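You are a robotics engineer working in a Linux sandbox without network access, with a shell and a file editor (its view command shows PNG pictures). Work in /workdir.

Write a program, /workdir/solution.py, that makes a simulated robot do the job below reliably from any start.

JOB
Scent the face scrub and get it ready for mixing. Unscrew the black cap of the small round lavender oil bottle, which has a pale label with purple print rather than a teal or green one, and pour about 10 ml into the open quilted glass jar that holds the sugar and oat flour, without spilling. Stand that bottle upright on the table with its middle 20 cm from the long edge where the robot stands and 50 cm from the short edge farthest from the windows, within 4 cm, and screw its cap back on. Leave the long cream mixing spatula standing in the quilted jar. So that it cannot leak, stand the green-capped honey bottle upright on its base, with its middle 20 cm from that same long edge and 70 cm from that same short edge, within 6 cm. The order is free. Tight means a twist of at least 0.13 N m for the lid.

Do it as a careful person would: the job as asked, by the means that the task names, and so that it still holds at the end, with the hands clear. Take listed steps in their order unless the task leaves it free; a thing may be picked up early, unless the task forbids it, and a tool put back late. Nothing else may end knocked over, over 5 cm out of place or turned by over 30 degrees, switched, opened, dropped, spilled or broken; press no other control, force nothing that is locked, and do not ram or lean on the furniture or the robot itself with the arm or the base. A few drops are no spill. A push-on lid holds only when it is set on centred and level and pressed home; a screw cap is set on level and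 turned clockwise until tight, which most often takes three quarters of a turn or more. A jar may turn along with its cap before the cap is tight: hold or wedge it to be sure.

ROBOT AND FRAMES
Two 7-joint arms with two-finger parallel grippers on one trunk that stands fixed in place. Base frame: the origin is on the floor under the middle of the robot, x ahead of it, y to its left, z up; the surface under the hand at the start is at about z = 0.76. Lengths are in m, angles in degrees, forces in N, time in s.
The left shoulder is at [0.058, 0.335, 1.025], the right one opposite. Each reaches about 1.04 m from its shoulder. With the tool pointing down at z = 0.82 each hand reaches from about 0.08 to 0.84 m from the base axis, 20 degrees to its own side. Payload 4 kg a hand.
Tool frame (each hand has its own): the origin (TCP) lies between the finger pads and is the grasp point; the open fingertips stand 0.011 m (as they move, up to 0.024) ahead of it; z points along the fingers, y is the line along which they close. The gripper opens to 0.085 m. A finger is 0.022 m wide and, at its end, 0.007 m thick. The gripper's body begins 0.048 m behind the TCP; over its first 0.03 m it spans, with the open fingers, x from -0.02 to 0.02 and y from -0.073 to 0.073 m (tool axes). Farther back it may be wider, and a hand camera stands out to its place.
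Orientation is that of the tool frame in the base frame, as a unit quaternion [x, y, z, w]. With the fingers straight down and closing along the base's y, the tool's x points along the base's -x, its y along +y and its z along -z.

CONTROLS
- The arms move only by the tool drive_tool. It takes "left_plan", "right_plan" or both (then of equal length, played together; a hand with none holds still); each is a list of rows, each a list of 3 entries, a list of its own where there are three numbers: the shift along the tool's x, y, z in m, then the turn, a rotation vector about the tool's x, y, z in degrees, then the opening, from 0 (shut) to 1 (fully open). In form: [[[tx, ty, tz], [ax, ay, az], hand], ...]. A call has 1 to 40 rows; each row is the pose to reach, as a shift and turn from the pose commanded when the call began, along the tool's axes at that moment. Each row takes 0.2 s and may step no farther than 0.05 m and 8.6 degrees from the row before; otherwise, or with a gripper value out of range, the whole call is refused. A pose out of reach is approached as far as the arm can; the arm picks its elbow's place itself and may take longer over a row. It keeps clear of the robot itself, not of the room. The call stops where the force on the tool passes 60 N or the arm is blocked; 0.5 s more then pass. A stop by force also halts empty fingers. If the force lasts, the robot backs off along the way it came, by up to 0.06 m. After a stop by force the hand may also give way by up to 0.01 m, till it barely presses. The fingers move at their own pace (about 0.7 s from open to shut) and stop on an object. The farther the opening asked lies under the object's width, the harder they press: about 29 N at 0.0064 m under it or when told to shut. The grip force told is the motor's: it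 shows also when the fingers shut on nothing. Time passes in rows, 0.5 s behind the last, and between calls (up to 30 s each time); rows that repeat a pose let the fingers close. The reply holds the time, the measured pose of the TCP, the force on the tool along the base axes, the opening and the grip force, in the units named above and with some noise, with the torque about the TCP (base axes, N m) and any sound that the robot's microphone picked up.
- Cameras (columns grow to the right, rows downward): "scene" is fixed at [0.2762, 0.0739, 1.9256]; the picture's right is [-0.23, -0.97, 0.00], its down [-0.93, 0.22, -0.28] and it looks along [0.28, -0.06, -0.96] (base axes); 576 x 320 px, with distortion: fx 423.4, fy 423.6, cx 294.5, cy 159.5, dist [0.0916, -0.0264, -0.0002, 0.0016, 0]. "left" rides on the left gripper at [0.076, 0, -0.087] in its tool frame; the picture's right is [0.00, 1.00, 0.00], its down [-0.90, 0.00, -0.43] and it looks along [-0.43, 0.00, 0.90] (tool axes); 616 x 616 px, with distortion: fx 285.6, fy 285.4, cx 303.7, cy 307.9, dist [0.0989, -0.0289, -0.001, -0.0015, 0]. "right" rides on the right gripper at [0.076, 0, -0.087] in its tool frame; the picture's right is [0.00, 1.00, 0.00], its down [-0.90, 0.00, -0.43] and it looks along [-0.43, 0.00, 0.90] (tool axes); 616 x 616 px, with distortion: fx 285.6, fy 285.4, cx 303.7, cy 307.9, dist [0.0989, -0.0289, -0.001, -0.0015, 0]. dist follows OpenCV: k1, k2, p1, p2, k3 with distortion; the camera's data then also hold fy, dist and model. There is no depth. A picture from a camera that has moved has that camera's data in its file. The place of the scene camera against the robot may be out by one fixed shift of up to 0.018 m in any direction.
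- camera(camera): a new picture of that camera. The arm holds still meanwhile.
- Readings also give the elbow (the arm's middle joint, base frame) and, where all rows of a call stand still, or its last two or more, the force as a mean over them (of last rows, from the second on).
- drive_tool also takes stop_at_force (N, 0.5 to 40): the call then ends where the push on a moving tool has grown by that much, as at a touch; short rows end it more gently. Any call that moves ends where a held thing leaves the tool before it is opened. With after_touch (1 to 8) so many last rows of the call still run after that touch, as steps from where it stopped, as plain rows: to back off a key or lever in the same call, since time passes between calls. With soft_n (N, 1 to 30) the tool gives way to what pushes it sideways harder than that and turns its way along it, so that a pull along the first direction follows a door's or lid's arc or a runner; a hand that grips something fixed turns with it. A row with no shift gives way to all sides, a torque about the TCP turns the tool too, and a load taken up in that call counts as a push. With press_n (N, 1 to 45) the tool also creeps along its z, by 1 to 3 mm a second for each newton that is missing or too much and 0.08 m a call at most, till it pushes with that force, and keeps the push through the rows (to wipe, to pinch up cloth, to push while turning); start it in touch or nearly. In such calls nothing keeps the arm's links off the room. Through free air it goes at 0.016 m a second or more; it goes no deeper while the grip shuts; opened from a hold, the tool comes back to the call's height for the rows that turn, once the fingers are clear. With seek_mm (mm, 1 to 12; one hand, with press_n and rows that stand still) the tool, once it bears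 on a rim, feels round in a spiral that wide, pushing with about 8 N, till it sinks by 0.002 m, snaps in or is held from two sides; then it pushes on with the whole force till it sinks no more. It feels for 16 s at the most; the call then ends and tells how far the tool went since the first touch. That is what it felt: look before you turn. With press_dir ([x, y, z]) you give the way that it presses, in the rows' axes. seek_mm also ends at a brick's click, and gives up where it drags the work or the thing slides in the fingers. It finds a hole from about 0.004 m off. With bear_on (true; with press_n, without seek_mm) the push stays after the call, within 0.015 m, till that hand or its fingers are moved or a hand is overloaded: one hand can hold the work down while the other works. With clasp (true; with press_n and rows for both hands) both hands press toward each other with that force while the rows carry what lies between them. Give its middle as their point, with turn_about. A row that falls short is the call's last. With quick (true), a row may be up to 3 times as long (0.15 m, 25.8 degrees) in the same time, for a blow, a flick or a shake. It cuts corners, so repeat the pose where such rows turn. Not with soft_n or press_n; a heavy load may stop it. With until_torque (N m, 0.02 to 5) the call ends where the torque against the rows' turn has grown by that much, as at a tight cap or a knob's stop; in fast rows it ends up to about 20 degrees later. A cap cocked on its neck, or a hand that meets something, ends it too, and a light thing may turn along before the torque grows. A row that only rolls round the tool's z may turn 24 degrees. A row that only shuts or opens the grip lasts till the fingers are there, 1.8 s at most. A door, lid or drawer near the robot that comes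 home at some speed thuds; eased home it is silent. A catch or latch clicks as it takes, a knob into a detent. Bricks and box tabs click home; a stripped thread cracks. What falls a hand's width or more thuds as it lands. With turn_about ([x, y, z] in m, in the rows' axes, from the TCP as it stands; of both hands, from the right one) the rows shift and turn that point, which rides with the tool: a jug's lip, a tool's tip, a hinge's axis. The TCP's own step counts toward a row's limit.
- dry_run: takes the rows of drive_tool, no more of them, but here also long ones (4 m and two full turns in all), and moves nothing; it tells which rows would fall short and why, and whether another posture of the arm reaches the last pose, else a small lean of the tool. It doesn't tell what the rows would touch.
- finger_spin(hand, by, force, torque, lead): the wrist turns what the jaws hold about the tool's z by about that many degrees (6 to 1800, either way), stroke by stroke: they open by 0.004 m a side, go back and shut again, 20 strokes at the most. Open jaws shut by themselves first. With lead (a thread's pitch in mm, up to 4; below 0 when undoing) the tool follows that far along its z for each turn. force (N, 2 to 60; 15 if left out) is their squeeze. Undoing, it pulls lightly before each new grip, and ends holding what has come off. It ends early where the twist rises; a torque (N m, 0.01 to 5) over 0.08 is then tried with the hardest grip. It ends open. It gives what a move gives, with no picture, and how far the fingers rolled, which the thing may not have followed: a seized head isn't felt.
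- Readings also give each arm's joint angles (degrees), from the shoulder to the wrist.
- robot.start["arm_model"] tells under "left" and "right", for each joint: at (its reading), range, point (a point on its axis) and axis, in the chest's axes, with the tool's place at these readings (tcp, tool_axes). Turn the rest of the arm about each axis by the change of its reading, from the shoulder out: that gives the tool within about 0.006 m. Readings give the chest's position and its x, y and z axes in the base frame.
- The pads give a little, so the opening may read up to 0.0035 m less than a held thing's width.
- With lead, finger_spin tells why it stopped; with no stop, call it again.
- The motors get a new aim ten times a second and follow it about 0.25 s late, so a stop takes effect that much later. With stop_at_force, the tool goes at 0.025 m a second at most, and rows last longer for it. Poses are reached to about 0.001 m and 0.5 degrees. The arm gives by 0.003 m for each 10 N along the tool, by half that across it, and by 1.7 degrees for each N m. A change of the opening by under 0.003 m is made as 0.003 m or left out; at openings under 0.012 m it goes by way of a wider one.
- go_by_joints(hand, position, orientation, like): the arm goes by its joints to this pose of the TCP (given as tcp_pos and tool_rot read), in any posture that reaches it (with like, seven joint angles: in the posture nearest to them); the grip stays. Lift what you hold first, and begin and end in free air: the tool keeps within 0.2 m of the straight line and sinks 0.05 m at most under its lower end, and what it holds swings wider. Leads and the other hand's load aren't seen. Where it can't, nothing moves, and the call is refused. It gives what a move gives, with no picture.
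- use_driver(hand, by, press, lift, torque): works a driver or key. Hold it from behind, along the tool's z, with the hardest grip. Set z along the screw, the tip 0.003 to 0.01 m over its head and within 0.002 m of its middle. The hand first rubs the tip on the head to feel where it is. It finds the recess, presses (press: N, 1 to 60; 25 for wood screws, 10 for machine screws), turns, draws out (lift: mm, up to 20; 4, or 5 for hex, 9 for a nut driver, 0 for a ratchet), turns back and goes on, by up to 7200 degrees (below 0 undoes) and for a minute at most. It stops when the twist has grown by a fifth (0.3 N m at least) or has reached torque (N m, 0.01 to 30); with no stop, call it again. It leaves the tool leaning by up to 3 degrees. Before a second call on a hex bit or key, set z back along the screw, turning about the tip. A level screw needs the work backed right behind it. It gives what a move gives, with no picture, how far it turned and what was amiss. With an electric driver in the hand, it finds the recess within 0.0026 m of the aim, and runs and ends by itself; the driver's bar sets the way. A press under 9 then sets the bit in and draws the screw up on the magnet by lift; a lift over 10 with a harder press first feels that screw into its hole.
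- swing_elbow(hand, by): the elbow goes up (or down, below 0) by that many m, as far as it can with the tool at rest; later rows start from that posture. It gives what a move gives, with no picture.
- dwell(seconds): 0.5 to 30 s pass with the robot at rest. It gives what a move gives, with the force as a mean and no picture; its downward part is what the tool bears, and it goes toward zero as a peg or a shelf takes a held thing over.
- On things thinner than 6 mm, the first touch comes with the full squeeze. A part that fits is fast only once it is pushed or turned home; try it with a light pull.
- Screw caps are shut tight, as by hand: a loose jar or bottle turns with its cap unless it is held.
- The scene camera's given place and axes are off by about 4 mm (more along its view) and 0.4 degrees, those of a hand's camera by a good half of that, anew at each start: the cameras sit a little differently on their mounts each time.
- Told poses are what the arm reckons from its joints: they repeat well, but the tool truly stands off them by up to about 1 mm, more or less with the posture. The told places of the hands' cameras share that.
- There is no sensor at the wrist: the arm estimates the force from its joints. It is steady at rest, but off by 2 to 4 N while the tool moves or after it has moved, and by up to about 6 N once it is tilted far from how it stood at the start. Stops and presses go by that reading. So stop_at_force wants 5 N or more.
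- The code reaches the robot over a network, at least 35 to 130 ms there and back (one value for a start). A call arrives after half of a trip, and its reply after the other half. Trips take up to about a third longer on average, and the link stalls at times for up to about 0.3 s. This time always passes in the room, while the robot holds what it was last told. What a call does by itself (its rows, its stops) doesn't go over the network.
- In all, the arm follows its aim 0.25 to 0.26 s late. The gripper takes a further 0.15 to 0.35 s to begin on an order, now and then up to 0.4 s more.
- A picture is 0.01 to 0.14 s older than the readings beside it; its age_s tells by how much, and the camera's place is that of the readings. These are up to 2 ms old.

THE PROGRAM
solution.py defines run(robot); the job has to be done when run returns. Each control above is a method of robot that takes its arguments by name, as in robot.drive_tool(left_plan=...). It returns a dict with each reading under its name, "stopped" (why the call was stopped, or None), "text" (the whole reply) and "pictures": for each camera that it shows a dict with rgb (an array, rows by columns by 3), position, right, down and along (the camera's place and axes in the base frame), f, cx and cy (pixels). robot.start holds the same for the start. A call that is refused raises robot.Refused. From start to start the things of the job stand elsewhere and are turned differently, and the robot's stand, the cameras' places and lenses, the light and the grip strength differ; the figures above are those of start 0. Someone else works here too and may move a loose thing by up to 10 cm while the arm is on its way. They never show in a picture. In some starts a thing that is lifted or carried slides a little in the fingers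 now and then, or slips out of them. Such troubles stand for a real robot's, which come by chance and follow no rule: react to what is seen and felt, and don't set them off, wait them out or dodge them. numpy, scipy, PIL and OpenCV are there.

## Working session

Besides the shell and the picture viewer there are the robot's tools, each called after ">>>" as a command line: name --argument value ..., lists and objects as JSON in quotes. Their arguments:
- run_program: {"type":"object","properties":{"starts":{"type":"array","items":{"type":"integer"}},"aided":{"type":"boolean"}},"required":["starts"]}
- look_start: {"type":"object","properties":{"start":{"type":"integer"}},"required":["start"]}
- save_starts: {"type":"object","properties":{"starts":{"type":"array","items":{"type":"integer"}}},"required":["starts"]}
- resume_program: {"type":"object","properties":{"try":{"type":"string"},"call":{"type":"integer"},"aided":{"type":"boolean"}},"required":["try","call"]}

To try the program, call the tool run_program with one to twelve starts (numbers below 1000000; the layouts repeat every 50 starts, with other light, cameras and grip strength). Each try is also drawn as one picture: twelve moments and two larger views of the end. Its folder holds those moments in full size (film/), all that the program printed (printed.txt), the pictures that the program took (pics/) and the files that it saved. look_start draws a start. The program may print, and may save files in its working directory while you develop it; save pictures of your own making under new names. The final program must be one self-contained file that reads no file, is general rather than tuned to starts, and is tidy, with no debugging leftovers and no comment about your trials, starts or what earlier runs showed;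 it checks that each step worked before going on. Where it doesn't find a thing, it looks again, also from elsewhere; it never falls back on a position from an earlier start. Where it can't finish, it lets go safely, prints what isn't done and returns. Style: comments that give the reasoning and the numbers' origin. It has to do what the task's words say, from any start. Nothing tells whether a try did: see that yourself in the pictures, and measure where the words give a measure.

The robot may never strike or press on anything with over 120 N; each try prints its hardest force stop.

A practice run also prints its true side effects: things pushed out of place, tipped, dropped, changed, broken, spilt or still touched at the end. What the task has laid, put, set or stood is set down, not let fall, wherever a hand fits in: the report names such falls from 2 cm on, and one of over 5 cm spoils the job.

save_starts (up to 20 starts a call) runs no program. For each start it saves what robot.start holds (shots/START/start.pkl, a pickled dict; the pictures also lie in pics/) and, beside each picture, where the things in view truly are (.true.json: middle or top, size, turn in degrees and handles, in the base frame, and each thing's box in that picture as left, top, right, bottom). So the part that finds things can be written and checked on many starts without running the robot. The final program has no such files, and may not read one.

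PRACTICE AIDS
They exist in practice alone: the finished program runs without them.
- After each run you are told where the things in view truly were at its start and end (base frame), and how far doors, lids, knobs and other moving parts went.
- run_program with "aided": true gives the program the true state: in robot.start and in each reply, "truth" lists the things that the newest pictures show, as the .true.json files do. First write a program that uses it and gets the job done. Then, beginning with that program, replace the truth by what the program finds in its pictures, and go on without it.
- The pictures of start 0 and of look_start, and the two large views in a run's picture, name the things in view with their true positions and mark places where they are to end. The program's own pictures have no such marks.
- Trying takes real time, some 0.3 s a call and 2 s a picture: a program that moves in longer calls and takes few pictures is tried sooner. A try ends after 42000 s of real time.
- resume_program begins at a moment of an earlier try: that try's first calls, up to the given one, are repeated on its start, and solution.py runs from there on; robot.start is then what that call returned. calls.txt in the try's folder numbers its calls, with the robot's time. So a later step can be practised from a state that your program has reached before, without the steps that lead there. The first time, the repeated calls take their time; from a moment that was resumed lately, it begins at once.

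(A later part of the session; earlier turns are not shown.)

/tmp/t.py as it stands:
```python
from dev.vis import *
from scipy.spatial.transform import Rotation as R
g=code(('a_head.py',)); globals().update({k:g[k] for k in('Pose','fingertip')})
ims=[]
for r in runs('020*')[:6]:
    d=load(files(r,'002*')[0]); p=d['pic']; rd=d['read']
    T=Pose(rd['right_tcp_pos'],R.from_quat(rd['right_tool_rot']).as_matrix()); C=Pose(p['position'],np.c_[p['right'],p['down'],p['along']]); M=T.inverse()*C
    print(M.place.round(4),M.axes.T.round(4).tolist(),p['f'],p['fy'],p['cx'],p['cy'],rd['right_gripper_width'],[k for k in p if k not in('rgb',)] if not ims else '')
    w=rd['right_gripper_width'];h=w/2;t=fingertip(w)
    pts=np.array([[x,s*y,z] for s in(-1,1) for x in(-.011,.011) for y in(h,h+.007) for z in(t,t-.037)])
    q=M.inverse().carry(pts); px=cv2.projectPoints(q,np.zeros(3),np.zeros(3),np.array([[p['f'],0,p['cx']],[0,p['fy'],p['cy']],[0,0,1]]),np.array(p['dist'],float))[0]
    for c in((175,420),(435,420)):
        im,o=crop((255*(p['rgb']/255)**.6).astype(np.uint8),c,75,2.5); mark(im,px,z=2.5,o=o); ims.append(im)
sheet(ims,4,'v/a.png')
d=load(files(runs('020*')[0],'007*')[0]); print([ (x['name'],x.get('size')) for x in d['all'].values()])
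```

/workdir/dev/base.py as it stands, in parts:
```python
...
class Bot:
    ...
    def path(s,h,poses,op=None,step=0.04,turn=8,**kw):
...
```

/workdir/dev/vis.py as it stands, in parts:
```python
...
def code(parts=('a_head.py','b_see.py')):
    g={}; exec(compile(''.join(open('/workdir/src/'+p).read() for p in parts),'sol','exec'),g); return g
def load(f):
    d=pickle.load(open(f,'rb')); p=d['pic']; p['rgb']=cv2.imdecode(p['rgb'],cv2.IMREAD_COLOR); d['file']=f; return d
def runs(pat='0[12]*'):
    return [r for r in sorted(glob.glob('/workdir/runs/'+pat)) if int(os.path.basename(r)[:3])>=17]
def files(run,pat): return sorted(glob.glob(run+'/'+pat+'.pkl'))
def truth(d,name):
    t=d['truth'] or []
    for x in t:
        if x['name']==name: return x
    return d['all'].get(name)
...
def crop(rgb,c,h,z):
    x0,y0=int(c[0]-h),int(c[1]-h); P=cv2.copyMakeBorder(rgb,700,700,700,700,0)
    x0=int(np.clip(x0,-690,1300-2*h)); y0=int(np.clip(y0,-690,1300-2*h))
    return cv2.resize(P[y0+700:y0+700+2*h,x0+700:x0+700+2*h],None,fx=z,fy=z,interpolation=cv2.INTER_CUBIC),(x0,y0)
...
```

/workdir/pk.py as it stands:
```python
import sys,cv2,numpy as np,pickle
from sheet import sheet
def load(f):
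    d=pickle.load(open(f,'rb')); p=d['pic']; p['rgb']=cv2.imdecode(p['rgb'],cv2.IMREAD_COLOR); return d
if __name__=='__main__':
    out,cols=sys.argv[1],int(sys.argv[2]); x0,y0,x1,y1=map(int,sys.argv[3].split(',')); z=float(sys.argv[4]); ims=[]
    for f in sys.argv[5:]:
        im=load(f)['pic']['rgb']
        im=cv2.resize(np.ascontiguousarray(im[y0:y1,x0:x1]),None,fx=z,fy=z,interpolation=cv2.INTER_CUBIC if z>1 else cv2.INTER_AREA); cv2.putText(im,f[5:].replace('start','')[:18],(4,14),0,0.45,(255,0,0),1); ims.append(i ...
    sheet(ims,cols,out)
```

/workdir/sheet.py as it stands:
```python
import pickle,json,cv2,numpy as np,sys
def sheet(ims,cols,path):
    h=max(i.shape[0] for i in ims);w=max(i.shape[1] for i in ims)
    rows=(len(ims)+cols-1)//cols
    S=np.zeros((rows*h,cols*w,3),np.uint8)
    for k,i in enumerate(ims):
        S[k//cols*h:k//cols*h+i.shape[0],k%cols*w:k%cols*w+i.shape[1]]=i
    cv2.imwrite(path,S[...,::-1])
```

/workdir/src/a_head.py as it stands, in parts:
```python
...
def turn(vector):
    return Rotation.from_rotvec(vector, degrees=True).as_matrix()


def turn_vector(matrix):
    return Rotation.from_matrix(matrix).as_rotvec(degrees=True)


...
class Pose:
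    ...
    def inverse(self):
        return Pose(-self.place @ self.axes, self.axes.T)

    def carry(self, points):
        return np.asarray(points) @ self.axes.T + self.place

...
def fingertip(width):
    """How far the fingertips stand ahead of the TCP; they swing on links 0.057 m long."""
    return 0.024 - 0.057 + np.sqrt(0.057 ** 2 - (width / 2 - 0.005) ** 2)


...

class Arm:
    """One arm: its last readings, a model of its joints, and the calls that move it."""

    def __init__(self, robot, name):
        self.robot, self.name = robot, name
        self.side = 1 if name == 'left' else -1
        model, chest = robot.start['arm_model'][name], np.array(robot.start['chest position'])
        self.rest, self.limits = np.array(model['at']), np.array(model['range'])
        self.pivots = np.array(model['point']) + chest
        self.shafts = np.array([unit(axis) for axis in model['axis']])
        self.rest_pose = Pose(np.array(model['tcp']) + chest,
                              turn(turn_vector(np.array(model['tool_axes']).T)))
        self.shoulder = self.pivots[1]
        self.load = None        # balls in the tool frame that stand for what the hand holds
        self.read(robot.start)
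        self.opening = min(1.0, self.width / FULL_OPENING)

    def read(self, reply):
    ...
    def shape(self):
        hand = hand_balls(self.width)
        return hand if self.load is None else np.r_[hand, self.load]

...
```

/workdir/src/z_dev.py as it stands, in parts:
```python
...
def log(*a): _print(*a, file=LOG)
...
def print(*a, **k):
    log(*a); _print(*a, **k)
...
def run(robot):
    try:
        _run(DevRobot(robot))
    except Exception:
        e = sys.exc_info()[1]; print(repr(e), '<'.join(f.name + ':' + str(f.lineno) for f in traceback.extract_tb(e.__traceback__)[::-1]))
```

View /workdir/v/a.png

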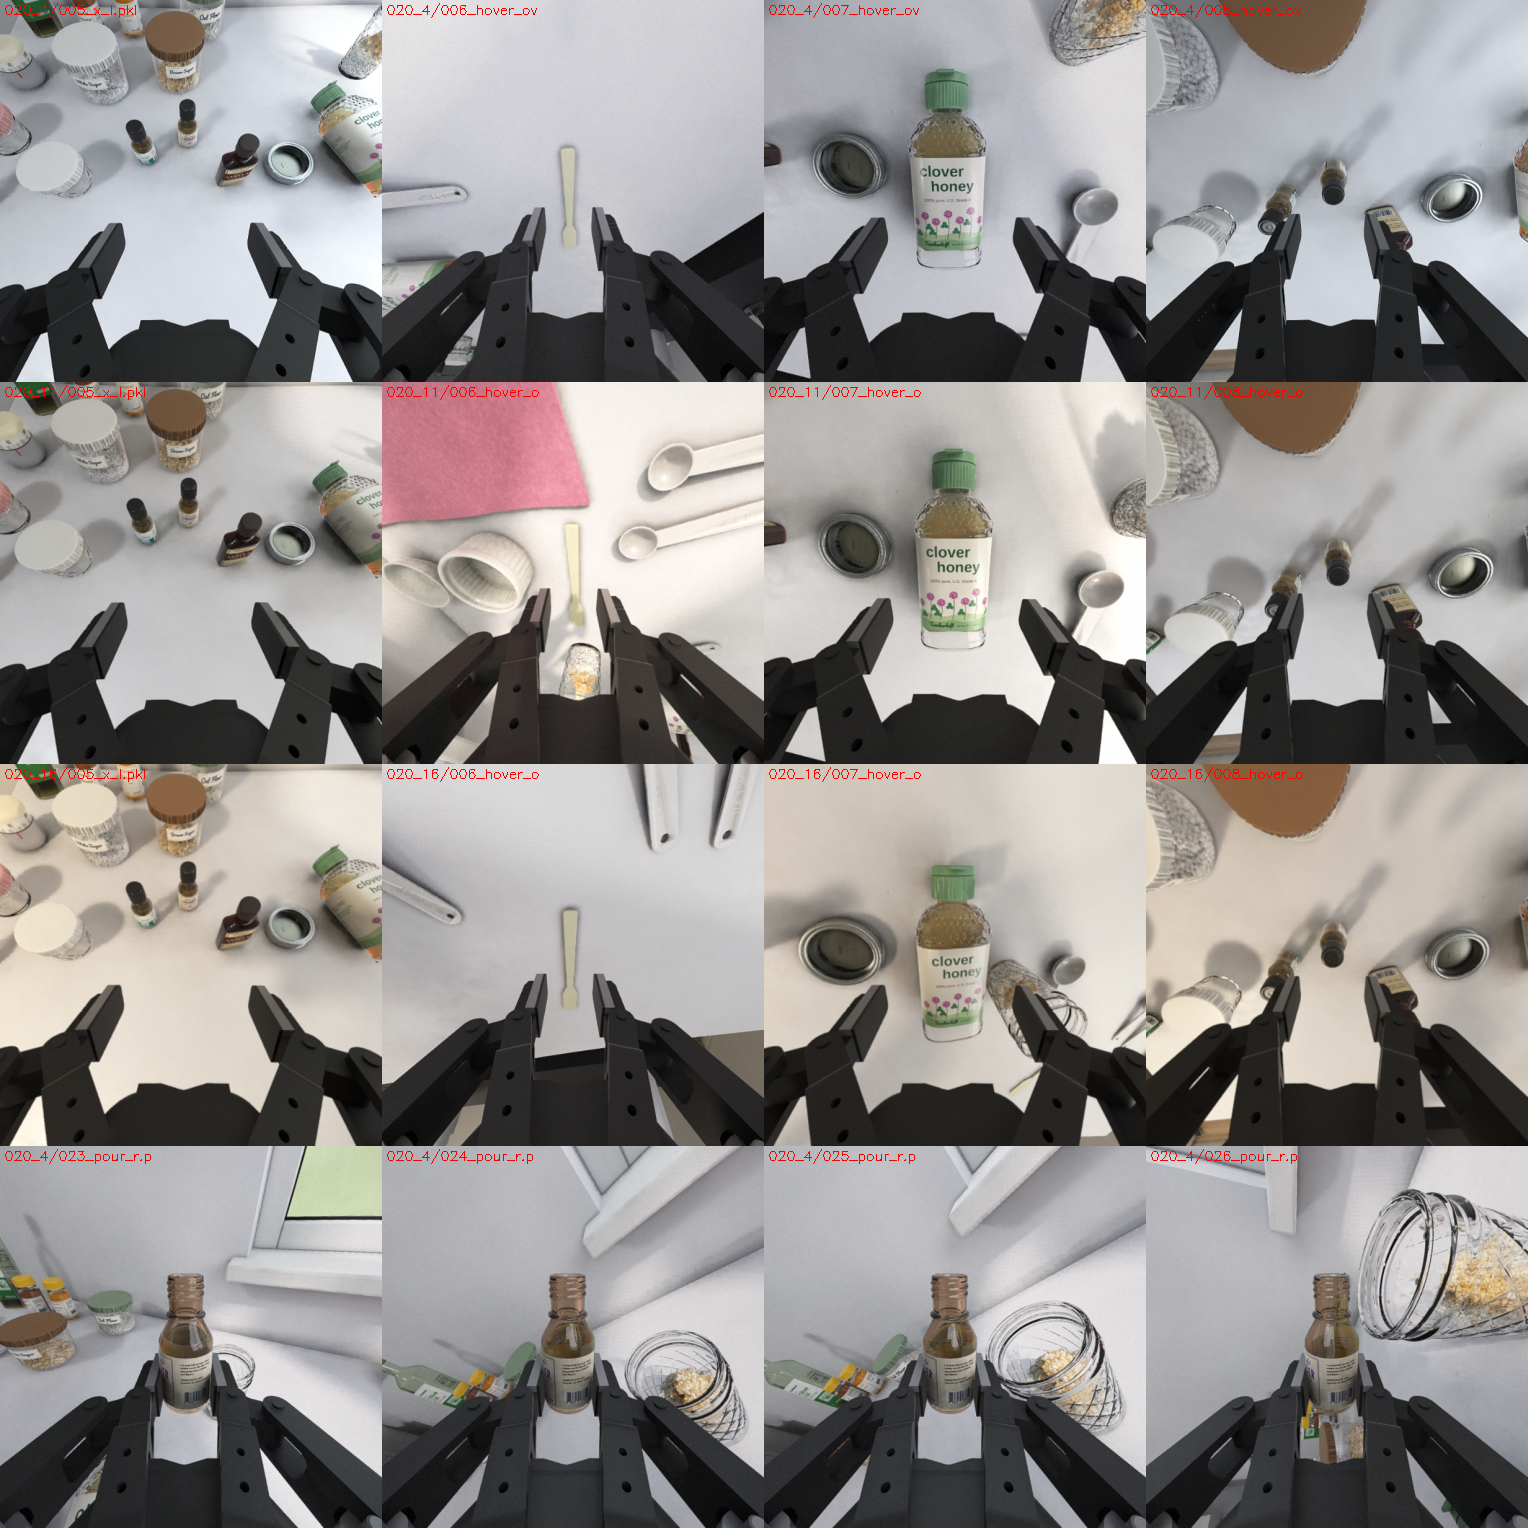

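```bash
cd /workdir; echo $PYTHONPATH; cp /tmp/t.py t.py; python t.py
```

```text
[ 0.0754  0.0004 -0.0867] [[-0.0003, 1.0, 0.0004], [-0.9028, -0.0002, -0.43], [-0.43, -0.0005, 0.9028]] 285.6 285.4 303.7 307.9 0.0853 ['position', 'right', 'down', 'along', 'f', 'cx', 'cy', 'fy', 'dist', 'model', 'age_s']
[ 0.0757 -0.0002 -0.086 ] [[-0.0, 1.0, -0.0008], [-0.9014, -0.0003, -0.433], [-0.433, 0.0006, 0.9014]] 285.6 285.4 303.7 307.9 0.0851 
[ 0.0756  0.0003 -0.0864] [[0.0012, 1.0, 0.0021], [-0.902, 0.002, -0.4317], [-0.4317, -0.0015, 0.9021]] 285.6 285.4 303.7 307.9 0.0851 
[ 0.0753  0.0005 -0.0862] [[-0.0017, 1.0, -0.0012], [-0.902, -0.002, -0.4318], [-0.4318, 0.0004, 0.902]] 285.6 285.4 303.7 307.9 0.0853 
[ 0.0752  0.0008 -0.0865] [[0.0013, 1.0, 0.0018], [-0.9027, 0.002, -0.4302], [-0.4302, -0.0011, 0.9027]] 285.6 285.4 303.7 307.9 0.0852 
[ 0.0754  0.0002 -0.086 ] [[0.0007, 1.0, 0.0029], [-0.9025, 0.0019, -0.4307], [-0.4307, -0.0023, 0.9025]] 285.6 285.4 303.7 307.9 0.0852 Traceback (most recent call last):
  File "/workdir/t.py", line 15, in <module>
    d=load(files(runs('020*')[0],'007*')[0]); print([ (x['name'],x.get('size')) for x in d['all'].values()])
                                                       ~^^^^^^^^
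IndexError: only integers, slices (`:`), ellipsis (`...`), numpy.newaxis (`None`) and integer or boolean arrays are valid indices
```

View /workdir/v/a.png

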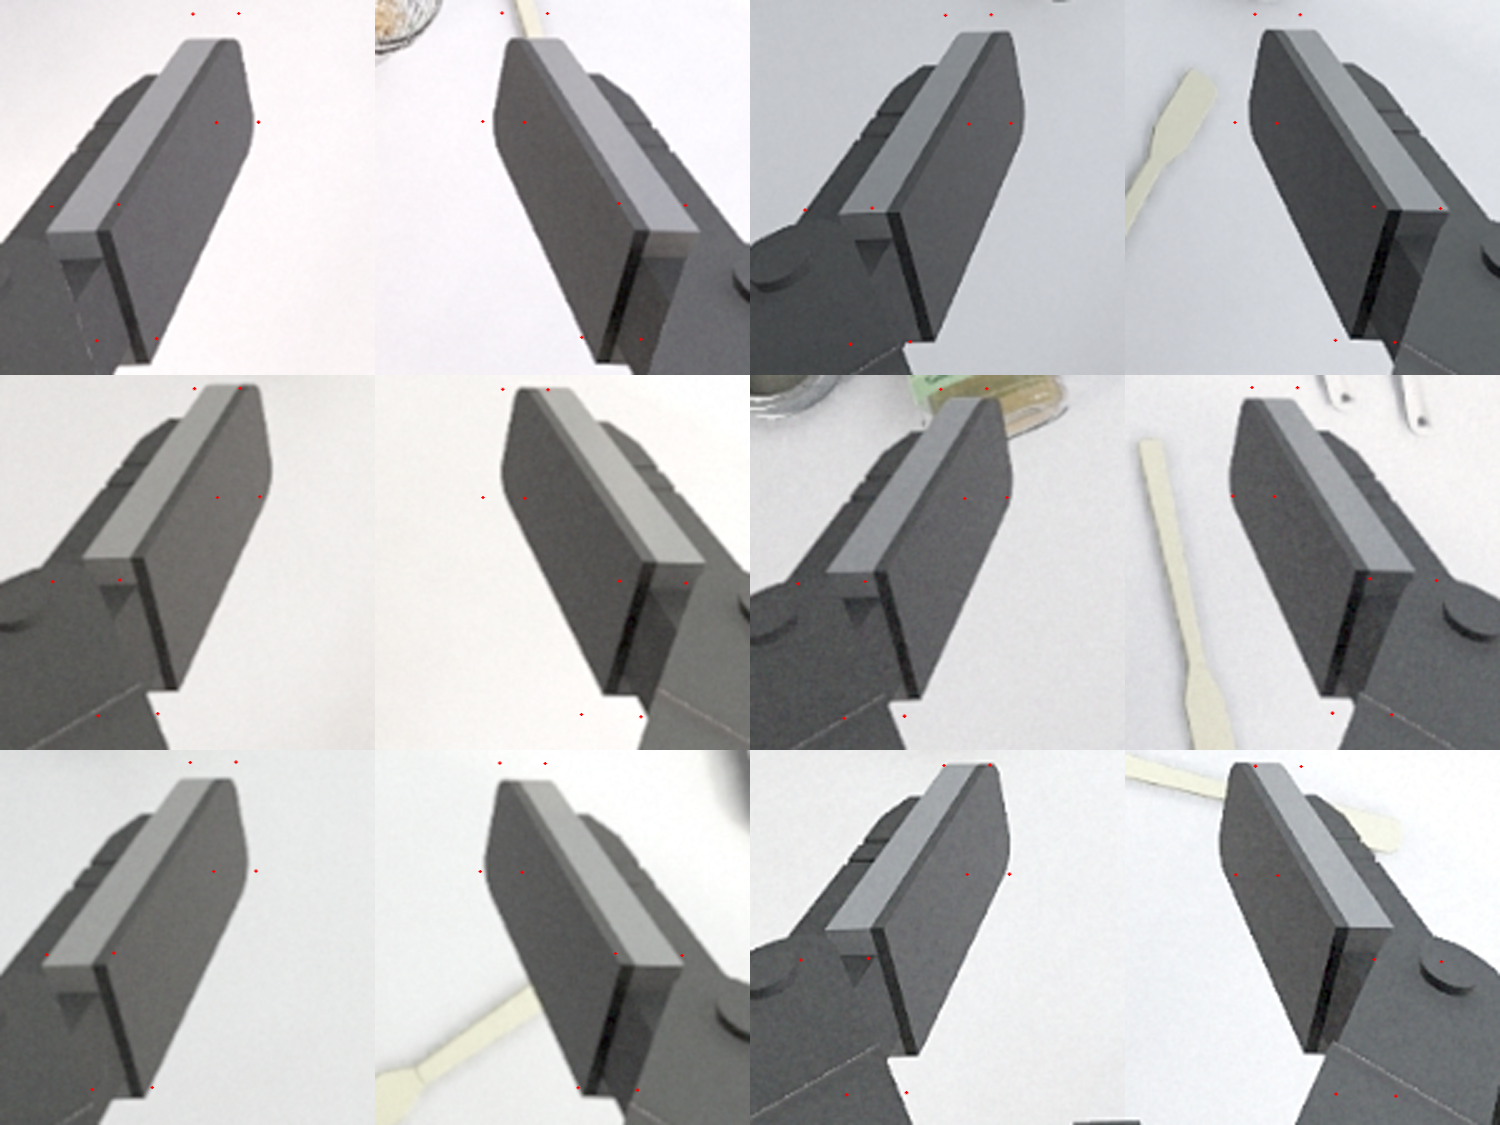

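```bash
cd /workdir; python - <<'E'
s=open('src/a_head.py').read()
s=s.replace('''        self.read(robot.start)
        self.opening =''','''        self.read(robot.start)
        self.told_mount = self.mount = self.pose.inverse() * camera_pose(robot.start['pictures'][name])
        self.opening =''')
s=s.replace('''class Arm:
''','''def camera_pose(picture):
    return Pose(picture['position'], np.c_[picture['right'], picture['down'], picture['along']])


class Arm:
''')
open('src/a_head.py','w').write(s)
E
cat > src/b_see.py <<'E'


# ------------------------------------------------------------------------------ seeing

class View:
    """A picture from a hand's camera, as layers that can be read at points in space.

    The layers are differences of logarithms against the white table, so that neither the
    exposure nor a colour cast shows in them.
    """

    def __init__(self, picture, arm):
        self.arm, self.tool = arm, camera_pose(picture) * arm.told_mount.inverse()
        self.focal = np.array([picture['f'], picture.get('fy', picture['f'])])
        self.centre = np.array([picture['cx'], picture['cy']])
        self.distortion = picture.get('dist', np.zeros(5))
        colour = np.log(cv2.GaussianBlur(picture['rgb'].astype(np.float32), (0, 0), 0.7) + 6)
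        pixels = colour[::4, ::4].reshape(-1, 3)
        bright = pixels[pixels.min(axis=1) >= np.percentile(pixels.min(axis=1), 60)]
        red, green, blue = np.moveaxis(colour - np.median(bright, axis=0), 2, 0)
        dark = -(red + green + blue) / 3
        self.layers = {'dark': dark, 'yellow': (red + green) / 2 - blue, 'green': green - (red + blue) / 2,
                       'red': red - green,
                       'line': cv2.morphologyEx(dark, cv2.MORPH_TOPHAT, np.ones((7, 7), np.uint8))}
        self.free = np.ones(dark.shape, np.float32)
        self.hide_hand(self.tool, arm.width)

    @property
    def camera(self):
        return self.tool * self.arm.mount

    def pixels(self, points):
        local = self.camera.inverse().carry(points)
        x, y = np.moveaxis(local[..., :2] / np.maximum(local[..., 2:], 0.005), -1, 0)
        k1, k2, p1, p2, k3 = self.distortion
        r2 = np.minimum(x * x + y * y, 3.0)     # beyond the picture's corners the lens model folds back
        radial = 1 + r2 * (k1 + r2 * (k2 + r2 * k3))
        return self.centre + self.focal * np.stack(
            [x * radial + 2 * p1 * x * y + p2 * (r2 + 2 * x * x),
             y * radial + 2 * p2 * x * y + p1 * (r2 + 2 * y * y)], axis=-1)

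    def hide(self, points):
        """Leave out what the hull of these points covers."""
        hull = cv2.convexHull(np.clip(self.pixels(points), -5000, 5000).astype(np.int32))
        cv2.fillConvexPoly(self.free, hull, 0)

    def hide_hand(self, tool, width):
        half, tip = width / 2, fingertip(width)
        for side in (-1, 1):
            pad = itertools.product((-0.012, 0.012), (half - 0.0005, half + 0.012), (tip + 0.001, tip - 0.04))
            links = itertools.product((-0.019, 0.019), ((half + 0.003, tip - 0.04), (half + 0.03, tip - 0.045),
                                                        (0.005, -0.07), (0.07, -0.07)))
            for corners in (list(pad), [(x, y, z) for x, (y, z) in links]):
                self.hide(tool.carry(np.array(corners) * [1, side, 1]))
        self.hide(tool.carry(list(itertools.product((-0.03, 0.03), (-0.04, 0.04), (-0.055, -0.08)))))

    def read(self, layer, points):
        """A layer's values at an (n, m, 3) array of points, and whether each point is in sight."""
        where = self.pixels(points).astype(np.float32)
        return [cv2.remap(image, where, None, cv2.INTER_LINEAR) for image in (self.layers[layer], self.free)]


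# What a thing looks like is told by marks: a layer should be higher by `full` at the inner points
# than at the outer ones, or than on the table where there are none. More than that earns no more,
# so that one strong edge of something else cannot make up for the rest.
Mark = namedtuple('Mark', 'layer full inner outer weight', defaults=(None, 1.0))


def edge(layer, full, points, normals, gap, weight=1.0):
    return Mark(layer, full, points - normals * gap, points + normals * gap, weight)


def agreement(view, marks, places, axes):
    """How well each of many poses shows the marks: 1 at best, 0 if unseen, below 0 if contradicted."""
    total = 0.0
    for mark in marks:
        values, seen = view.read(mark.layer, mark.inner @ np.swapaxes(axes, -1, -2) + places[:, None])
        if mark.outer is not None:
            beside, also = view.read(mark.layer, mark.outer @ np.swapaxes(axes, -1, -2) + places[:, None])
            values, seen = values - beside, seen * also
        total += mark.weight * (np.clip(values / mark.full, -1, 1) * seen).mean(axis=1)
    return total / sum(mark.weight for mark in marks)


def refine(views, looks, pose, freedoms, gaps):
    """The best pose nearby and its agreement, by a pattern search from coarse to fine.

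    looks(eye, gap) gives the marks as seen from an eye in the thing's frame, with edges read
    that far to either side. A freedom is a shift and a turn in the thing's frame, per m of gap.
    """
    pattern = np.array(list(itertools.product((0, -1, 1), repeat=len(freedoms)))) @ np.array(freedoms, float)
    for gap in gaps:
        marks = [looks(pose.inverse().carry(view.camera.place), gap) for view in views]
        for step in (gap, gap / 2.5):
            for _ in range(8):
                places, axes = pose.carry(pattern[:, :3] * step), pose.axes @ turn(pattern[:, 3:] * step)
                scores = np.mean([agreement(view, own, places, axes) for view, own in zip(views, marks)], axis=0)
                best = scores.argmax()
                pose = Pose(places[best], axes[best])
                if best == 0:
                    break
    return scores[best], pose


SHIFTS = np.eye(6)[:3]


def pad_looks(width):
    """The edges of a hand's own pads that its camera sees against what lies beyond them."""
    half, tip = width / 2, fingertip(width)
    lines = [((0.0105, half + 0.0015, tip - 0.0005), (0.0105, half + 0.006, tip - 0.0005), (0.6, 0, 0.8)),
             ((-0.006, half, tip), (0.006, half, tip), (0, -1, 0)),
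             ((-0.011, half, tip - 0.006), (-0.011, half, tip - 0.034), (-0.7, -0.7, 0))]
    return lambda eye, gap: [edge('dark', 2.0, np.linspace(start, end, 12) * [1, side, 1],
                                  np.multiply(normal, [1, side, 1]), gap)
                             for start, end, normal in lines for side in (-1, 1)]


def calibrate(arm, view):
    """Correct the camera's told place on the hand by where it sees the open pads."""
    hidden, view.free = view.free, np.ones_like(view.free)
    score, tool = refine([view], pad_looks(arm.width), view.tool, SHIFTS, (0.004, 0.002, 0.001, 0.0005))
    view.free = hidden
    if score > 0.2:
        arm.mount = tool.inverse() * view.camera
    return score
E
cat >> dev/vis.py <<'E'
_st=None
def arm_of(g,d):
    """stand-in arm for a saved picture"""
    global _st
    if _st is None: _st=pickle.load(open('/workdir/shots/0/start.pkl','rb'))
    a=g['Arm'](SimpleNamespace(start=_st),d['camera']); a.read(d['read']); return a
E
cat > t.py <<'E'
from dev.vis import *
g=code(); globals().update(g)
for n in (0,5,17):
    st=pickle.load(open(f'shots/{n}/start.pkl','rb'))
    for h in('left','right'):
        a=Arm(SimpleNamespace(start=st),h); print(a.mount.place.round(4),a.mount.axes[:,2].round(4),st['pictures'][h]['f'])
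A=[]
for r in runs():
    row=[]
    for f in files(r,'00[1-4]*'):
        d=load(f); a=arm_of(g,d); v=View(d['pic'],a); s=calibrate(a,v); e=(a.mount.place-a.told_mount.place)*1e3; row.append('%.2f %s'%(s,e.round(1)))
        if f.split('/')[-1][:3] in('002','004'): A.append(e)
    print(r[-10:],' | '.join(row))
print(np.mean(A,0),np.std(A,0))
d=load(files(runs('020*')[0],'007*')[0]); print([ (x['name'],x.get('size')) for x in d['all'].values() if isinstance(x,dict)])
E
python t.py
```

```text
[ 0.0752 -0.0005 -0.0873] [-0.4301  0.0011  0.9027] 285.6
[ 0.0757 -0.0006 -0.0862] [-0.4306  0.0019  0.9025] 285.6
[ 0.0751 -0.0001 -0.0872] [-4.304e-01  8.000e-04  9.027e-01] 285.6
[ 0.0753 -0.0006 -0.0863] [-0.4305  0.0013  0.9025] 285.6
[ 0.0754  0.0009 -0.0874] [-0.4296 -0.001   0.9031] 285.6
[ 0.0751  0.0006 -0.0865] [-4.308e-01 -3.000e-04  9.025e-01] 285.6
017_start1 0.22 [ 4.9 -5.9 -8.5] | 0.38 [ 0.8 -1.6  1.6] | 0.12 [0. 0. 0.] | 0.34 [ 4.4 -0.6 -4.8]
017_start3 0.30 [-1.5  0.5  0.9] | 0.39 [-3.2  0.8  0.9] | 0.21 [ 3.4  4.8 -9.9] | 0.37 [-0.9  2.1 -3.3]
018_start1 0.22 [ 4.9 -5.9 -8.5] | 0.38 [ 0.8 -1.6  1.6] | 0.12 [0. 0. 0.] | 0.34 [ 4.2 -0.6 -4.8]
018_start3 0.30 [-1.5  0.5  0.9] | 0.39 [-3.4  0.8  0.9] | 0.20 [0. 0. 0.] | 0.36 [-1.   2.2 -3.2]
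019_start4 0.31 [ 0.1  1.6 -1.7] | 0.38 [-1.7  1.8 -1.2] | 0.19 [0. 0. 0.] | 0.39 [ 4.2  1.6 -0.4]
019_start5 0.16 [0. 0. 0.] | 0.38 [1.8 0.  2.1] | 0.20 [0. 0. 0.] | 0.40 [0.8 1.4 1.8]
019_start6 0.32 [ 2.3  1.4 -6.9] | 0.36 [ 0.4  1.6 -6.7] | 0.21 [11.1  5.  -9.1] | 0.39 [2.8 0.6 1.6]
019_start7 0.30 [ 4.   1.6 -1.2] | 0.34 [ 2.2  1.8 -1.2] | 0.21 [10.1  5.  -8.1] | 0.36 [0.6 0.4 1.9]
019_start8 0.18 [0. 0. 0.] | 0.33 [ 0.8 -0.6 -3.1] | 0.19 [0. 0. 0.] | 0.34 [-1.7  0.2  1.1]
019_start9 0.24 [ 2.9  0.8 -4.1] | 0.33 [ 1.6  1.2 -3.2] | 0.21 [10.4  5.4 -8. ] | 0.35 [2.  0.6 3.2]
020_start0 0.20 [0. 0. 0.] | 0.40 [-0.   0.2  2.3] | 0.20 [ 9.2  6.6 -5.8] | 0.35 [-0.6  1.6  4.7]
20_start10 0.26 [ 4.4 -3.2 -3.4] | 0.41 [ 0.8 -2.  -1. ] | 0.17 [0. 0. 0.] | 0.31 [-1.   0.8  2.9]
20_start11 0.30 [-1.1 -2.2 -0.9] | 0.36 [-2.6 -2.  -0.7] | 0.21 [ 6.9  2.4 -6.6] | 0.38 [ 1.5 -0.4  0.7]
20_start12 0.27 [ 2.8  0.4 -3.3] | 0.36 [ 1.   0.6 -3.2] | 0.23 [ 5.7  5.4 -8.9] | 0.35 [-0.8  1.6  0.2]
20_start13 0.25 [0.9 1.  1.1] | 0.35 [-1.   1.4  1.3] | 0.19 [0. 0. 0.] | 0.38 [1.7 2.4 1.1]
20_start14 0.32 [ 2.3  1.5 -5.4] | 0.37 [ 1.6  1.6 -4.9] | 0.20 [ 5.1  3.6 -6.1] | 0.36 [0.4 1.  0.2]
20_start15 0.24 [ 3.8 -0.5 -2.4] | 0.36 [ 1.8  0.2 -0.4] | 0.21 [ 5.5  2.  -9. ] | 0.37 [-0.2 -1.2 -0.8]
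20_start16 0.28 [ 2.1  0.4 -1.9] | 0.37 [ 0.4  0.8 -1.7] | 0.21 [ 8.2  5.6 -7.8] | 0.35 [1.7 1.8 1.3]
020_start4 0.31 [ 0.1  1.6 -1.7] | 0.38 [-1.7  1.8 -1.2] | 0.19 [0. 0. 0.] | 0.39 [ 4.2  1.6 -0.4]
020_start6 0.32 [ 2.3  1.4 -6.9] | 0.35 [ 0.7  1.6 -6.5] | 0.21 [10.5  4.6 -8.3] | 0.39 [2.8 0.6 1.6]
020_start7 0.29 [ 4.   1.6 -1.2] | 0.33 [ 2.2  1.8 -1.3] | 0.21 [ 9.4  4.6 -7.1] | 0.36 [0.6 0.4 2.1]
020_start9 0.25 [ 2.9  0.8 -4.1] | 0.33 [ 1.6  1.2 -3.2] | 0.21 [10.2  5.4 -7.9] | 0.35 [1.8 0.8 3.4]
[ 0.72851036  0.69076981 -0.41606587] [1.85163638 1.13561363 2.67006738]
[('lavender oil bottle', [0.032, 0.032, 0.08]), ('quilted glass jar', [0.066, 0.066, 0.101]), ('mixing spatula', [0.175, 0.021, 0.005]), ('honey bottle', [0.076, 0.056, 0.178]), ('white table', [1.36, 0.76]), ('large measuring spoon', [0.134, 0.046, 0.018]), ('vanilla cap', [0.024, 0.024, 0.015]), ('metal screw band', [0.073, 0.073, 0.016]), ('lid', [0.024, 0.024, 0.018]), ('gift jar lid', [0.074, 0.074, 0.016]), ('eucalyptus oil bottle', [0.032, 0.032, 0.08]), ('small gift jar', [0.066, 0.066, 0.056]), ('lid', [0.024, 0.024, 0.018]), ('vanilla extract bottle', [0.046, 0.025, 0.102]), ('lid', [0.024, 0.024, 0.018]), ('tea tree oil bottle', [0.032, 0.032, 0.08]), ('flat metal lid', [0.068, 0.068, 0.002]), ('brown sugar tub lid', [0.096, 0.096, 0.014]), ('medium measuring spoon', [0.116, 0.033, 0.012]), ('small measuring spoon', [0.106, 0.027, 0.01]), ('ramekin', [0.09, 0.088, 0.046]), ('kitchen scale', [0.17, 0.22, 0.018]), ('kitchen scale tare button', None), ('honey cap', [0.039, 0.039, 0.023]), ('honey flip lid', None), ('dip dish', [0.085, 0.083, 0.03]), ('brown sugar tub', [0.089, 0.089, 0.076])]
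```

```bash
cd /workdir; python - <<'E'
s=open('dev/vis.py').read()
s=s[:s.index('_st=None')]
s+='''_cal={}
def start_of(run):
    n=int(run.split('start')[1].split('/')[0]); f=f'/workdir/shots/{n}/start.pkl'
    return pickle.load(open(f if os.path.exists(f) else '/workdir/shots/0/start.pkl','rb'))
def arms_of(g,run,calibrate=True):
    if run not in _cal:
        st=start_of(run); A={h:g['Arm'](SimpleNamespace(start=st),h) for h in('left','right')}
        for f in (files(run,'00[24]*') if calibrate else []):
            d=load(f); a=A[d['camera']]; a.read(d['read']); g['calibrate'](a,g['View'](d['pic'],a))
        _cal[run]=A
    return _cal[run]
def view_of(g,f):
    d=load(f); a=arms_of(g,os.path.dirname(f))[d['camera']]; a.read(d['read']); v=g['View'](d['pic'],a); v.d=d; v.rgb=d['pic']['rgb']; return v
def true_pose(g,d,name):
    Pose,aim=g['Pose'],g['aim']
    t=truth(d,{'oil':'lavender oil bottle','jar':'quilted glass jar','spatula':'mixing spatula','honey':'honey bottle'}[name]); c=np.array(t['centre'])
    if name=='oil': return Pose(c-[0,0,.04],aim(0,0))
    if name=='jar': return Pose(c-[0,0,.0505],aim(0,0))
    if name=='spatula': return Pose(c+[0,0,.0005],aim(t['yaw']+180,90))
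    return Pose(c,aim(t['yaw']+90,90) if t['tilt']>45 else aim(t['yaw']+90,0))
def rectify(v,pose,xr,yr,z=0,res=0.0004):
    X,Y=np.meshgrid(np.arange(xr[1],xr[0],-res),np.arange(yr[0],yr[1],res),indexing='ij'); P=pose.carry(np.dstack([X,Y,0*X+z]))
    return cv2.remap(v.rgb,v.pixels(P).astype(np.float32),None,cv2.INTER_CUBIC)
'''
open('dev/vis.py','w').write(s)
E
cat > t.py <<'E'
from dev.vis import *
g=code(); globals().update(g)
E=[];ims=[]
for r in runs('020*'):
    A=arms_of(g,r); E+=[(a.mount.place-a.told_mount.place)*1e3 for a in A.values()]
print(np.mean(E,0),np.std(E,0))
def grid(im,xr,yr,res):
    for x in np.arange(-.1,.11,.02):
        k=int((xr[1]-x)/res); cv2.line(im,(0,k),(8,k),(255,0,0),1); cv2.putText(im,'%d'%round(x*1000),(10,k+4),0,.35,(255,0,0),1)
    for y in np.arange(-.04,.041,.01):
        k=int(round((y-yr[0])/res)); im[::6,max(0,min(k,im.shape[1]-1))]=(0,0,255)
    return im
for r in runs('020*')[:6]:
    v=view_of(g,files(r,'007*')[0]); ims.append(grid(rectify(v,true_pose(g,v.d,'honey'),(-.11,.11),(-.05,.05),-0.004),(-.11,.11),(-.05,.05),.0004))
for r in runs('020*')[:6]:
    v=view_of(g,files(r,'006*')[0]); ims.append(grid(rectify(v,true_pose(g,v.d,'spatula'),(-.11,.11),(-.05,.05),-0.0015),(-.11,.11),(-.05,.05),.0004))
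sheet(ims,6,'v/a.png')
E
python t.py
```

```text
[ 0.44040758  0.40010627 -0.17655985] [1.42218795 1.33077832 2.56304501]
```

View /workdir/v/a.png

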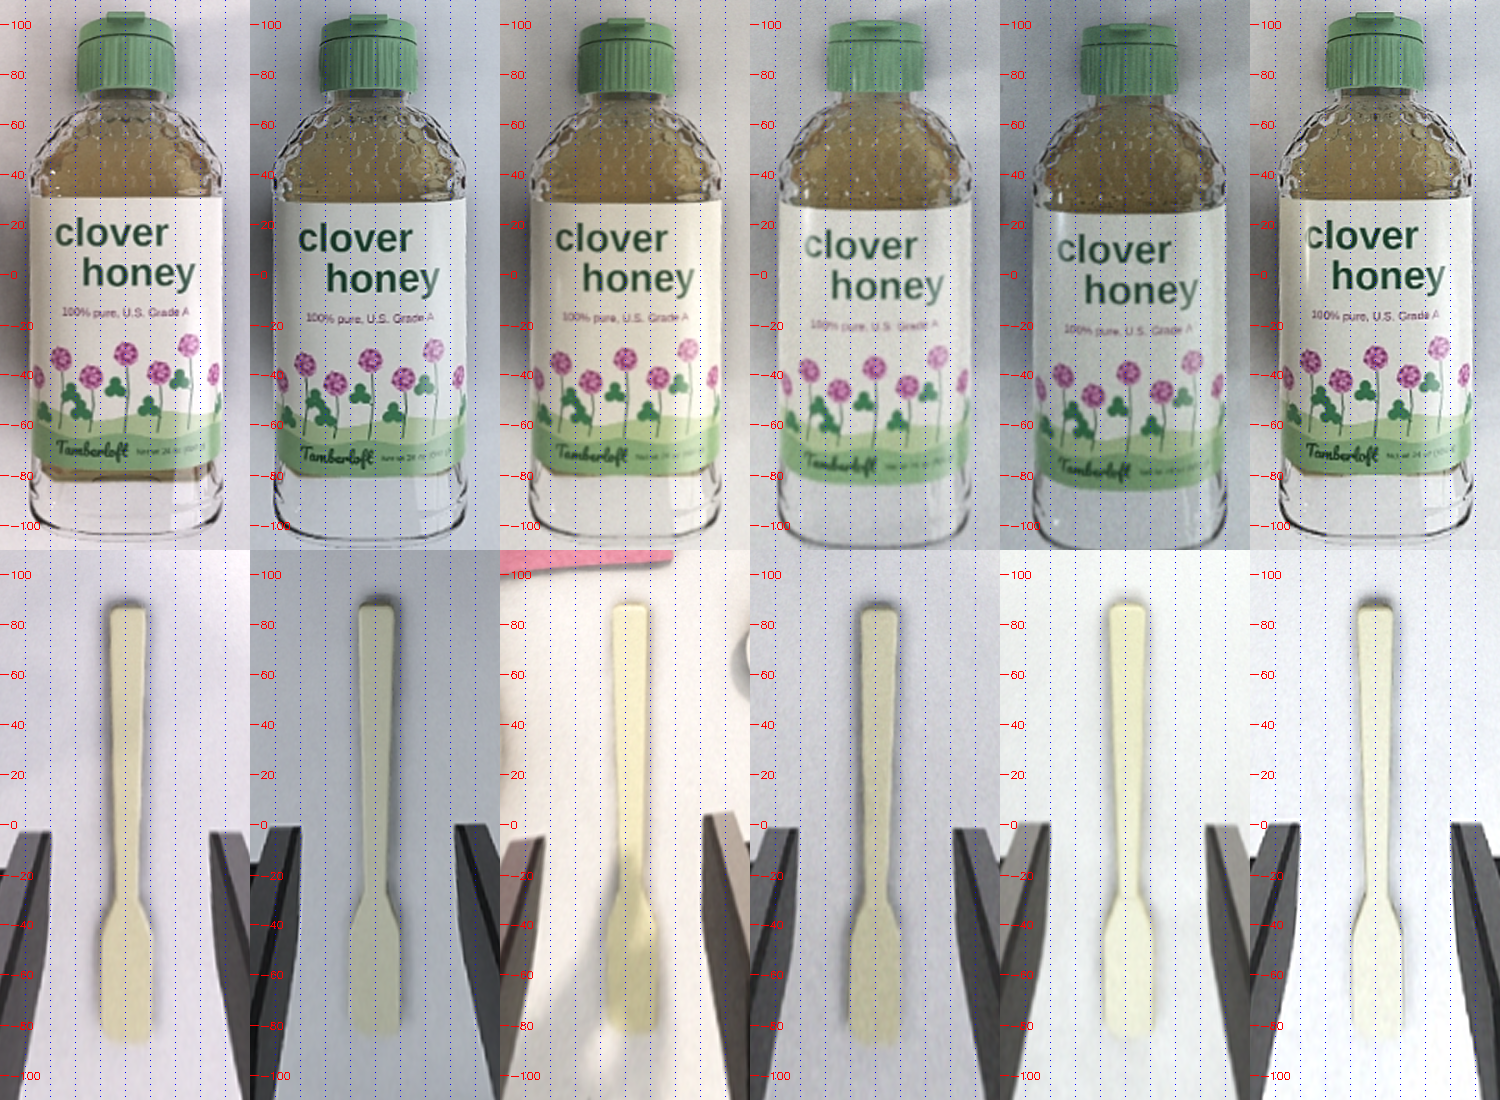

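```bash
cd /workdir; python pk.py v/a.png 3 0,0,616,616 0.85 runs/018_start3/{061_*,057_*,042_*,010_*,026_*,025_*}.pkl
```

```text
(no output)
```

View /workdir/v/a.png

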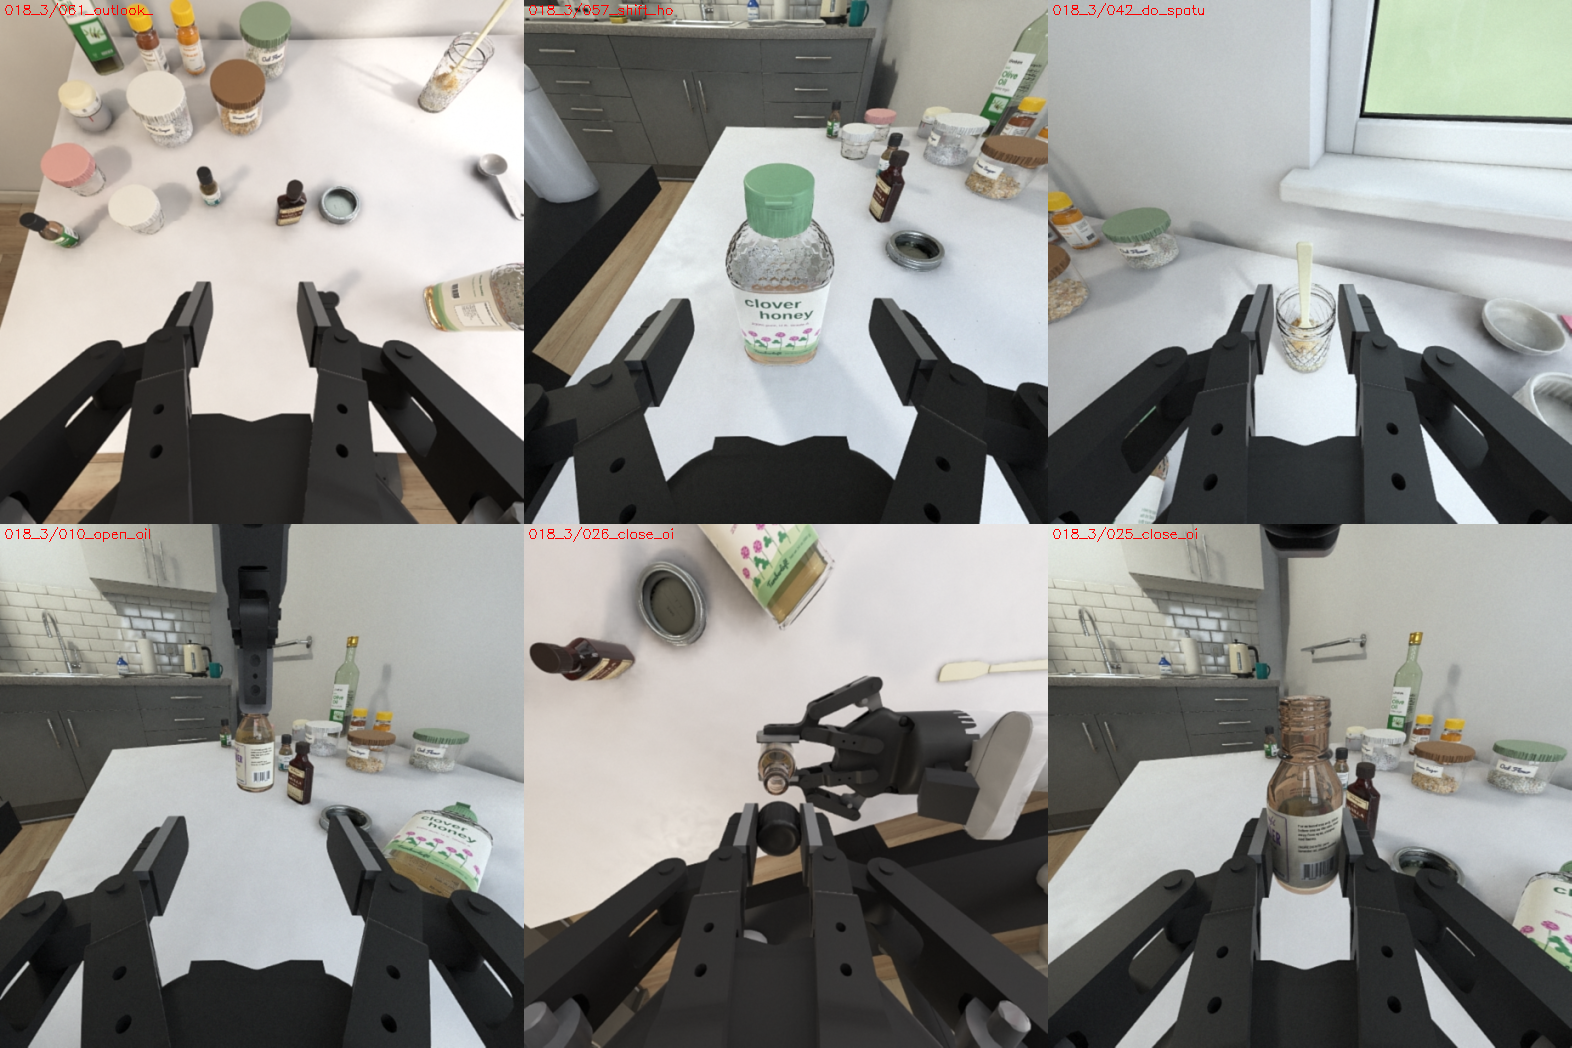

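```bash
cd /workdir; cat >> src/b_see.py <<'E'


class Solid:
    """A body lofted along x through rings (x, half width, half thickness), given in mm.

    A power of 2 makes the rings ellipses; a higher one squares them off.
    """

    def __init__(self, rings, power=2.0):
        self.power = power
        self.rings = rings = np.array([(ring + ring[1:])[:3] for ring in rings]) / 1000
        closed = np.r_[[rings[0] * [1, 0.01, 0.01]], rings, [rings[-1] * [1, 0.01, 0.01]]]
        length = np.r_[0, np.cumsum(np.linalg.norm(np.diff(closed[:, :2], axis=0), axis=1))]
        x, wide, thick = (np.interp(np.arange(0, length[-1], 0.0007), length, column)[:, None]
                          for column in closed.T)
        angles = np.linspace(0, 2 * np.pi, 48, endpoint=False)
        cos, sin = (np.sign(part) * np.abs(part) ** (2 / power) for part in (np.cos(angles), np.sin(angles)))
        self.points = np.stack([x + 0 * cos, wide * cos, thick * sin], axis=-1)
        normals = np.cross(np.roll(self.points, -1, 1) - np.roll(self.points, 1, 1), np.gradient(self.points, axis=0))
        self.normals = normals / np.linalg.norm(normals, axis=-1, keepdims=True)

    def is_crossed(self, eye, points, reach):
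        """Whether the line of sight to each point runs through the body, up to reach beyond it."""
        rays = (points - eye) / np.linalg.norm(points - eye, axis=1, keepdims=True)
        x, y, z = np.moveaxis(points[:, None] + rays[:, None] * np.arange(-0.08, reach, 0.002)[:, None], 2, 0)
        wide, thick = (np.interp(x, self.rings[:, 0], column, 1e-9, 1e-9) for column in self.rings.T[1:])
        return (np.abs(y / wide) ** self.power + np.abs(z / thick) ** self.power < 1).any(axis=1)

    def outline(self, eye, low=-1.0, high=1.0):
        """Points and normals of the body's outline as seen from the eye, between two values of x."""
        both = np.concatenate([self.points, self.normals], axis=-1)
        facing = ((eye - self.points) * self.normals).sum(axis=-1, keepdims=True)
        found = []
        for one, two, here, there in ((both[:-1], both[1:], facing[:-1], facing[1:]),
                                      (both, np.roll(both, 1, 1), facing, np.roll(facing, 1, 1))):
            flips = (here * there < 0)[..., 0] & (one[..., 0] >= low) & (one[..., 0] <= high)
            found.append(one[flips] + (two - one)[flips] * here[flips] / (here - there)[flips])
        found = np.concatenate(found)
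        found = found[np.unique(np.round(found[:, :3] / 0.002), axis=0, return_index=True)[1]]
        points, normals = found[:, :3], found[:, 3:] / np.linalg.norm(found[:, 3:], axis=1, keepdims=True)
        outer = ~self.is_crossed(eye, points + normals * 0.001, 0.08)
        return points[outer], normals[outer]

    def face(self, eye, low, high):
        """Points of the surface that the eye sees, between two values of x."""
        points, normals = self.points[::3].reshape(-1, 3), self.normals[::3].reshape(-1, 3)
        facing = ((eye - points) * normals).sum(axis=1) / np.linalg.norm(eye - points, axis=1)
        points = points[(facing > 0.25) & (points[:, 0] >= low) & (points[:, 0] <= high)]
        points = points[::1 + len(points) // 100]
        return points[~self.is_crossed(eye, points, -0.001)]


OIL_BODY = [(0, 14), (2, 15.6), (47, 15.6), (52, 13.6), (59.5, 9), (60.5, 10.6), (62, 10.6)]
OPEN_OIL = Solid(OIL_BODY + [(63, 8.9), (69, 8.9), (70, 9.6), (77, 9.6), (78, 8.9), (80, 8.7)])
SHUT_OIL = Solid(OIL_BODY + [(63, 8.9), (65, 8.9), (65.2, 12), (82, 12), (83.5, 10.5)])
SPATULA = Solid([(-87.5, 8, 0.5), (-83, 10.3, 0.8), (-42, 10.3, 2), (-28, 4.5, 2.5), (87.5, 7, 2.5)], 4)
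HONEY = Solid([(-89, 33, 23), (-84, 37, 27), (40, 37, 27), (50, 35, 26), (60, 28, 22), (68, 17), (73.4, 15),
               (73.5, 18.5), (99, 18.5)], 2.4)
E
cat > t.py <<'E'
from dev.vis import *
g=code(); globals().update(g)
ims=[]
def looks(eye,gap): return [edge('dark',0.5,*OPEN_OIL.outline(eye,0.035),gap)]
for r in runs('020*'):
    fs=files(r,'*inspect*')
    if not fs: continue
    v=view_of(g,fs[0]); c=np.array(truth(v.d,'lavender oil bottle')['centre'])
    P0=Pose(c-v.tool.axes[:,0]*0.04,v.tool.axes); t=time.time()
    s,P=refine([v],looks,P0,[[1,0,0,0,0,0],[0,1,0,0,0,0],[0,0,1,0,0,0],[0,0,-1.3,0,-1500,0]],(0.002,0.001,0.0005))
    print(r[-7:],'%.2f'%s,((P.carry([.04,0,0])-c)@v.tool.axes*1e3).round(1),turn_vector(v.tool.axes.T@P.axes).round(1),truth(v.d,'lavender oil bottle')['tilt'],'%.2fs'%(time.time()-t))
    if len(ims)<4:
        im,o=crop(v.rgb,v.pixels(P.carry([.052,0,0])),95,4); mark(im,v.pixels(P.carry(OPEN_OIL.outline(P.inverse().carry(v.camera.place))[0])),z=4,o=o); ims.append(im[:,180:-180])
sheet(ims,4,'v/a.png')
E
python t.py
```

```text
_start0 0.56 [-0.1  0.4 -1.6] [-0.   0.4 -0. ] 19 0.02s
start11 0.81 [-2.5 -1.   0.7] [0.  0.4 0. ] 19 0.03s
start12 0.59 [-3.6  1.4 -1.2] [ 0.  -2.9 -0. ] 20 0.02s
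start13 0.77 [-3.1  1.2 -0.9] [-0.  -2.4 -0. ] 20 0.02s
start14 0.73 [-1.7 -0.2 -2.5] [-0.  -4.1 -0. ] 19 0.02s
start15 0.77 [-5.5 -1.   1.2] [ 0.  -0.6  0. ] 20 0.02s
start16 0.79 [-3.6  0.2 -3.3] [ 0.  -3.7  0. ] 20 0.02s
_start4 0.78 [-2.3 -0.8  2.2] [-0.   0.5 -0. ] 20 0.02s
_start6 0.81 [-3.7  1.8 -0.1] [ 0.  -0.7 -0. ] 20 0.02s
_start7 0.69 [-3.1 -0.2  3.5] [0.  2.9 0. ] 20 0.03s
_start9 0.76 [-2.   0.4 -0.7] [ 0.  -4.3  0. ] 20 0.02s
```

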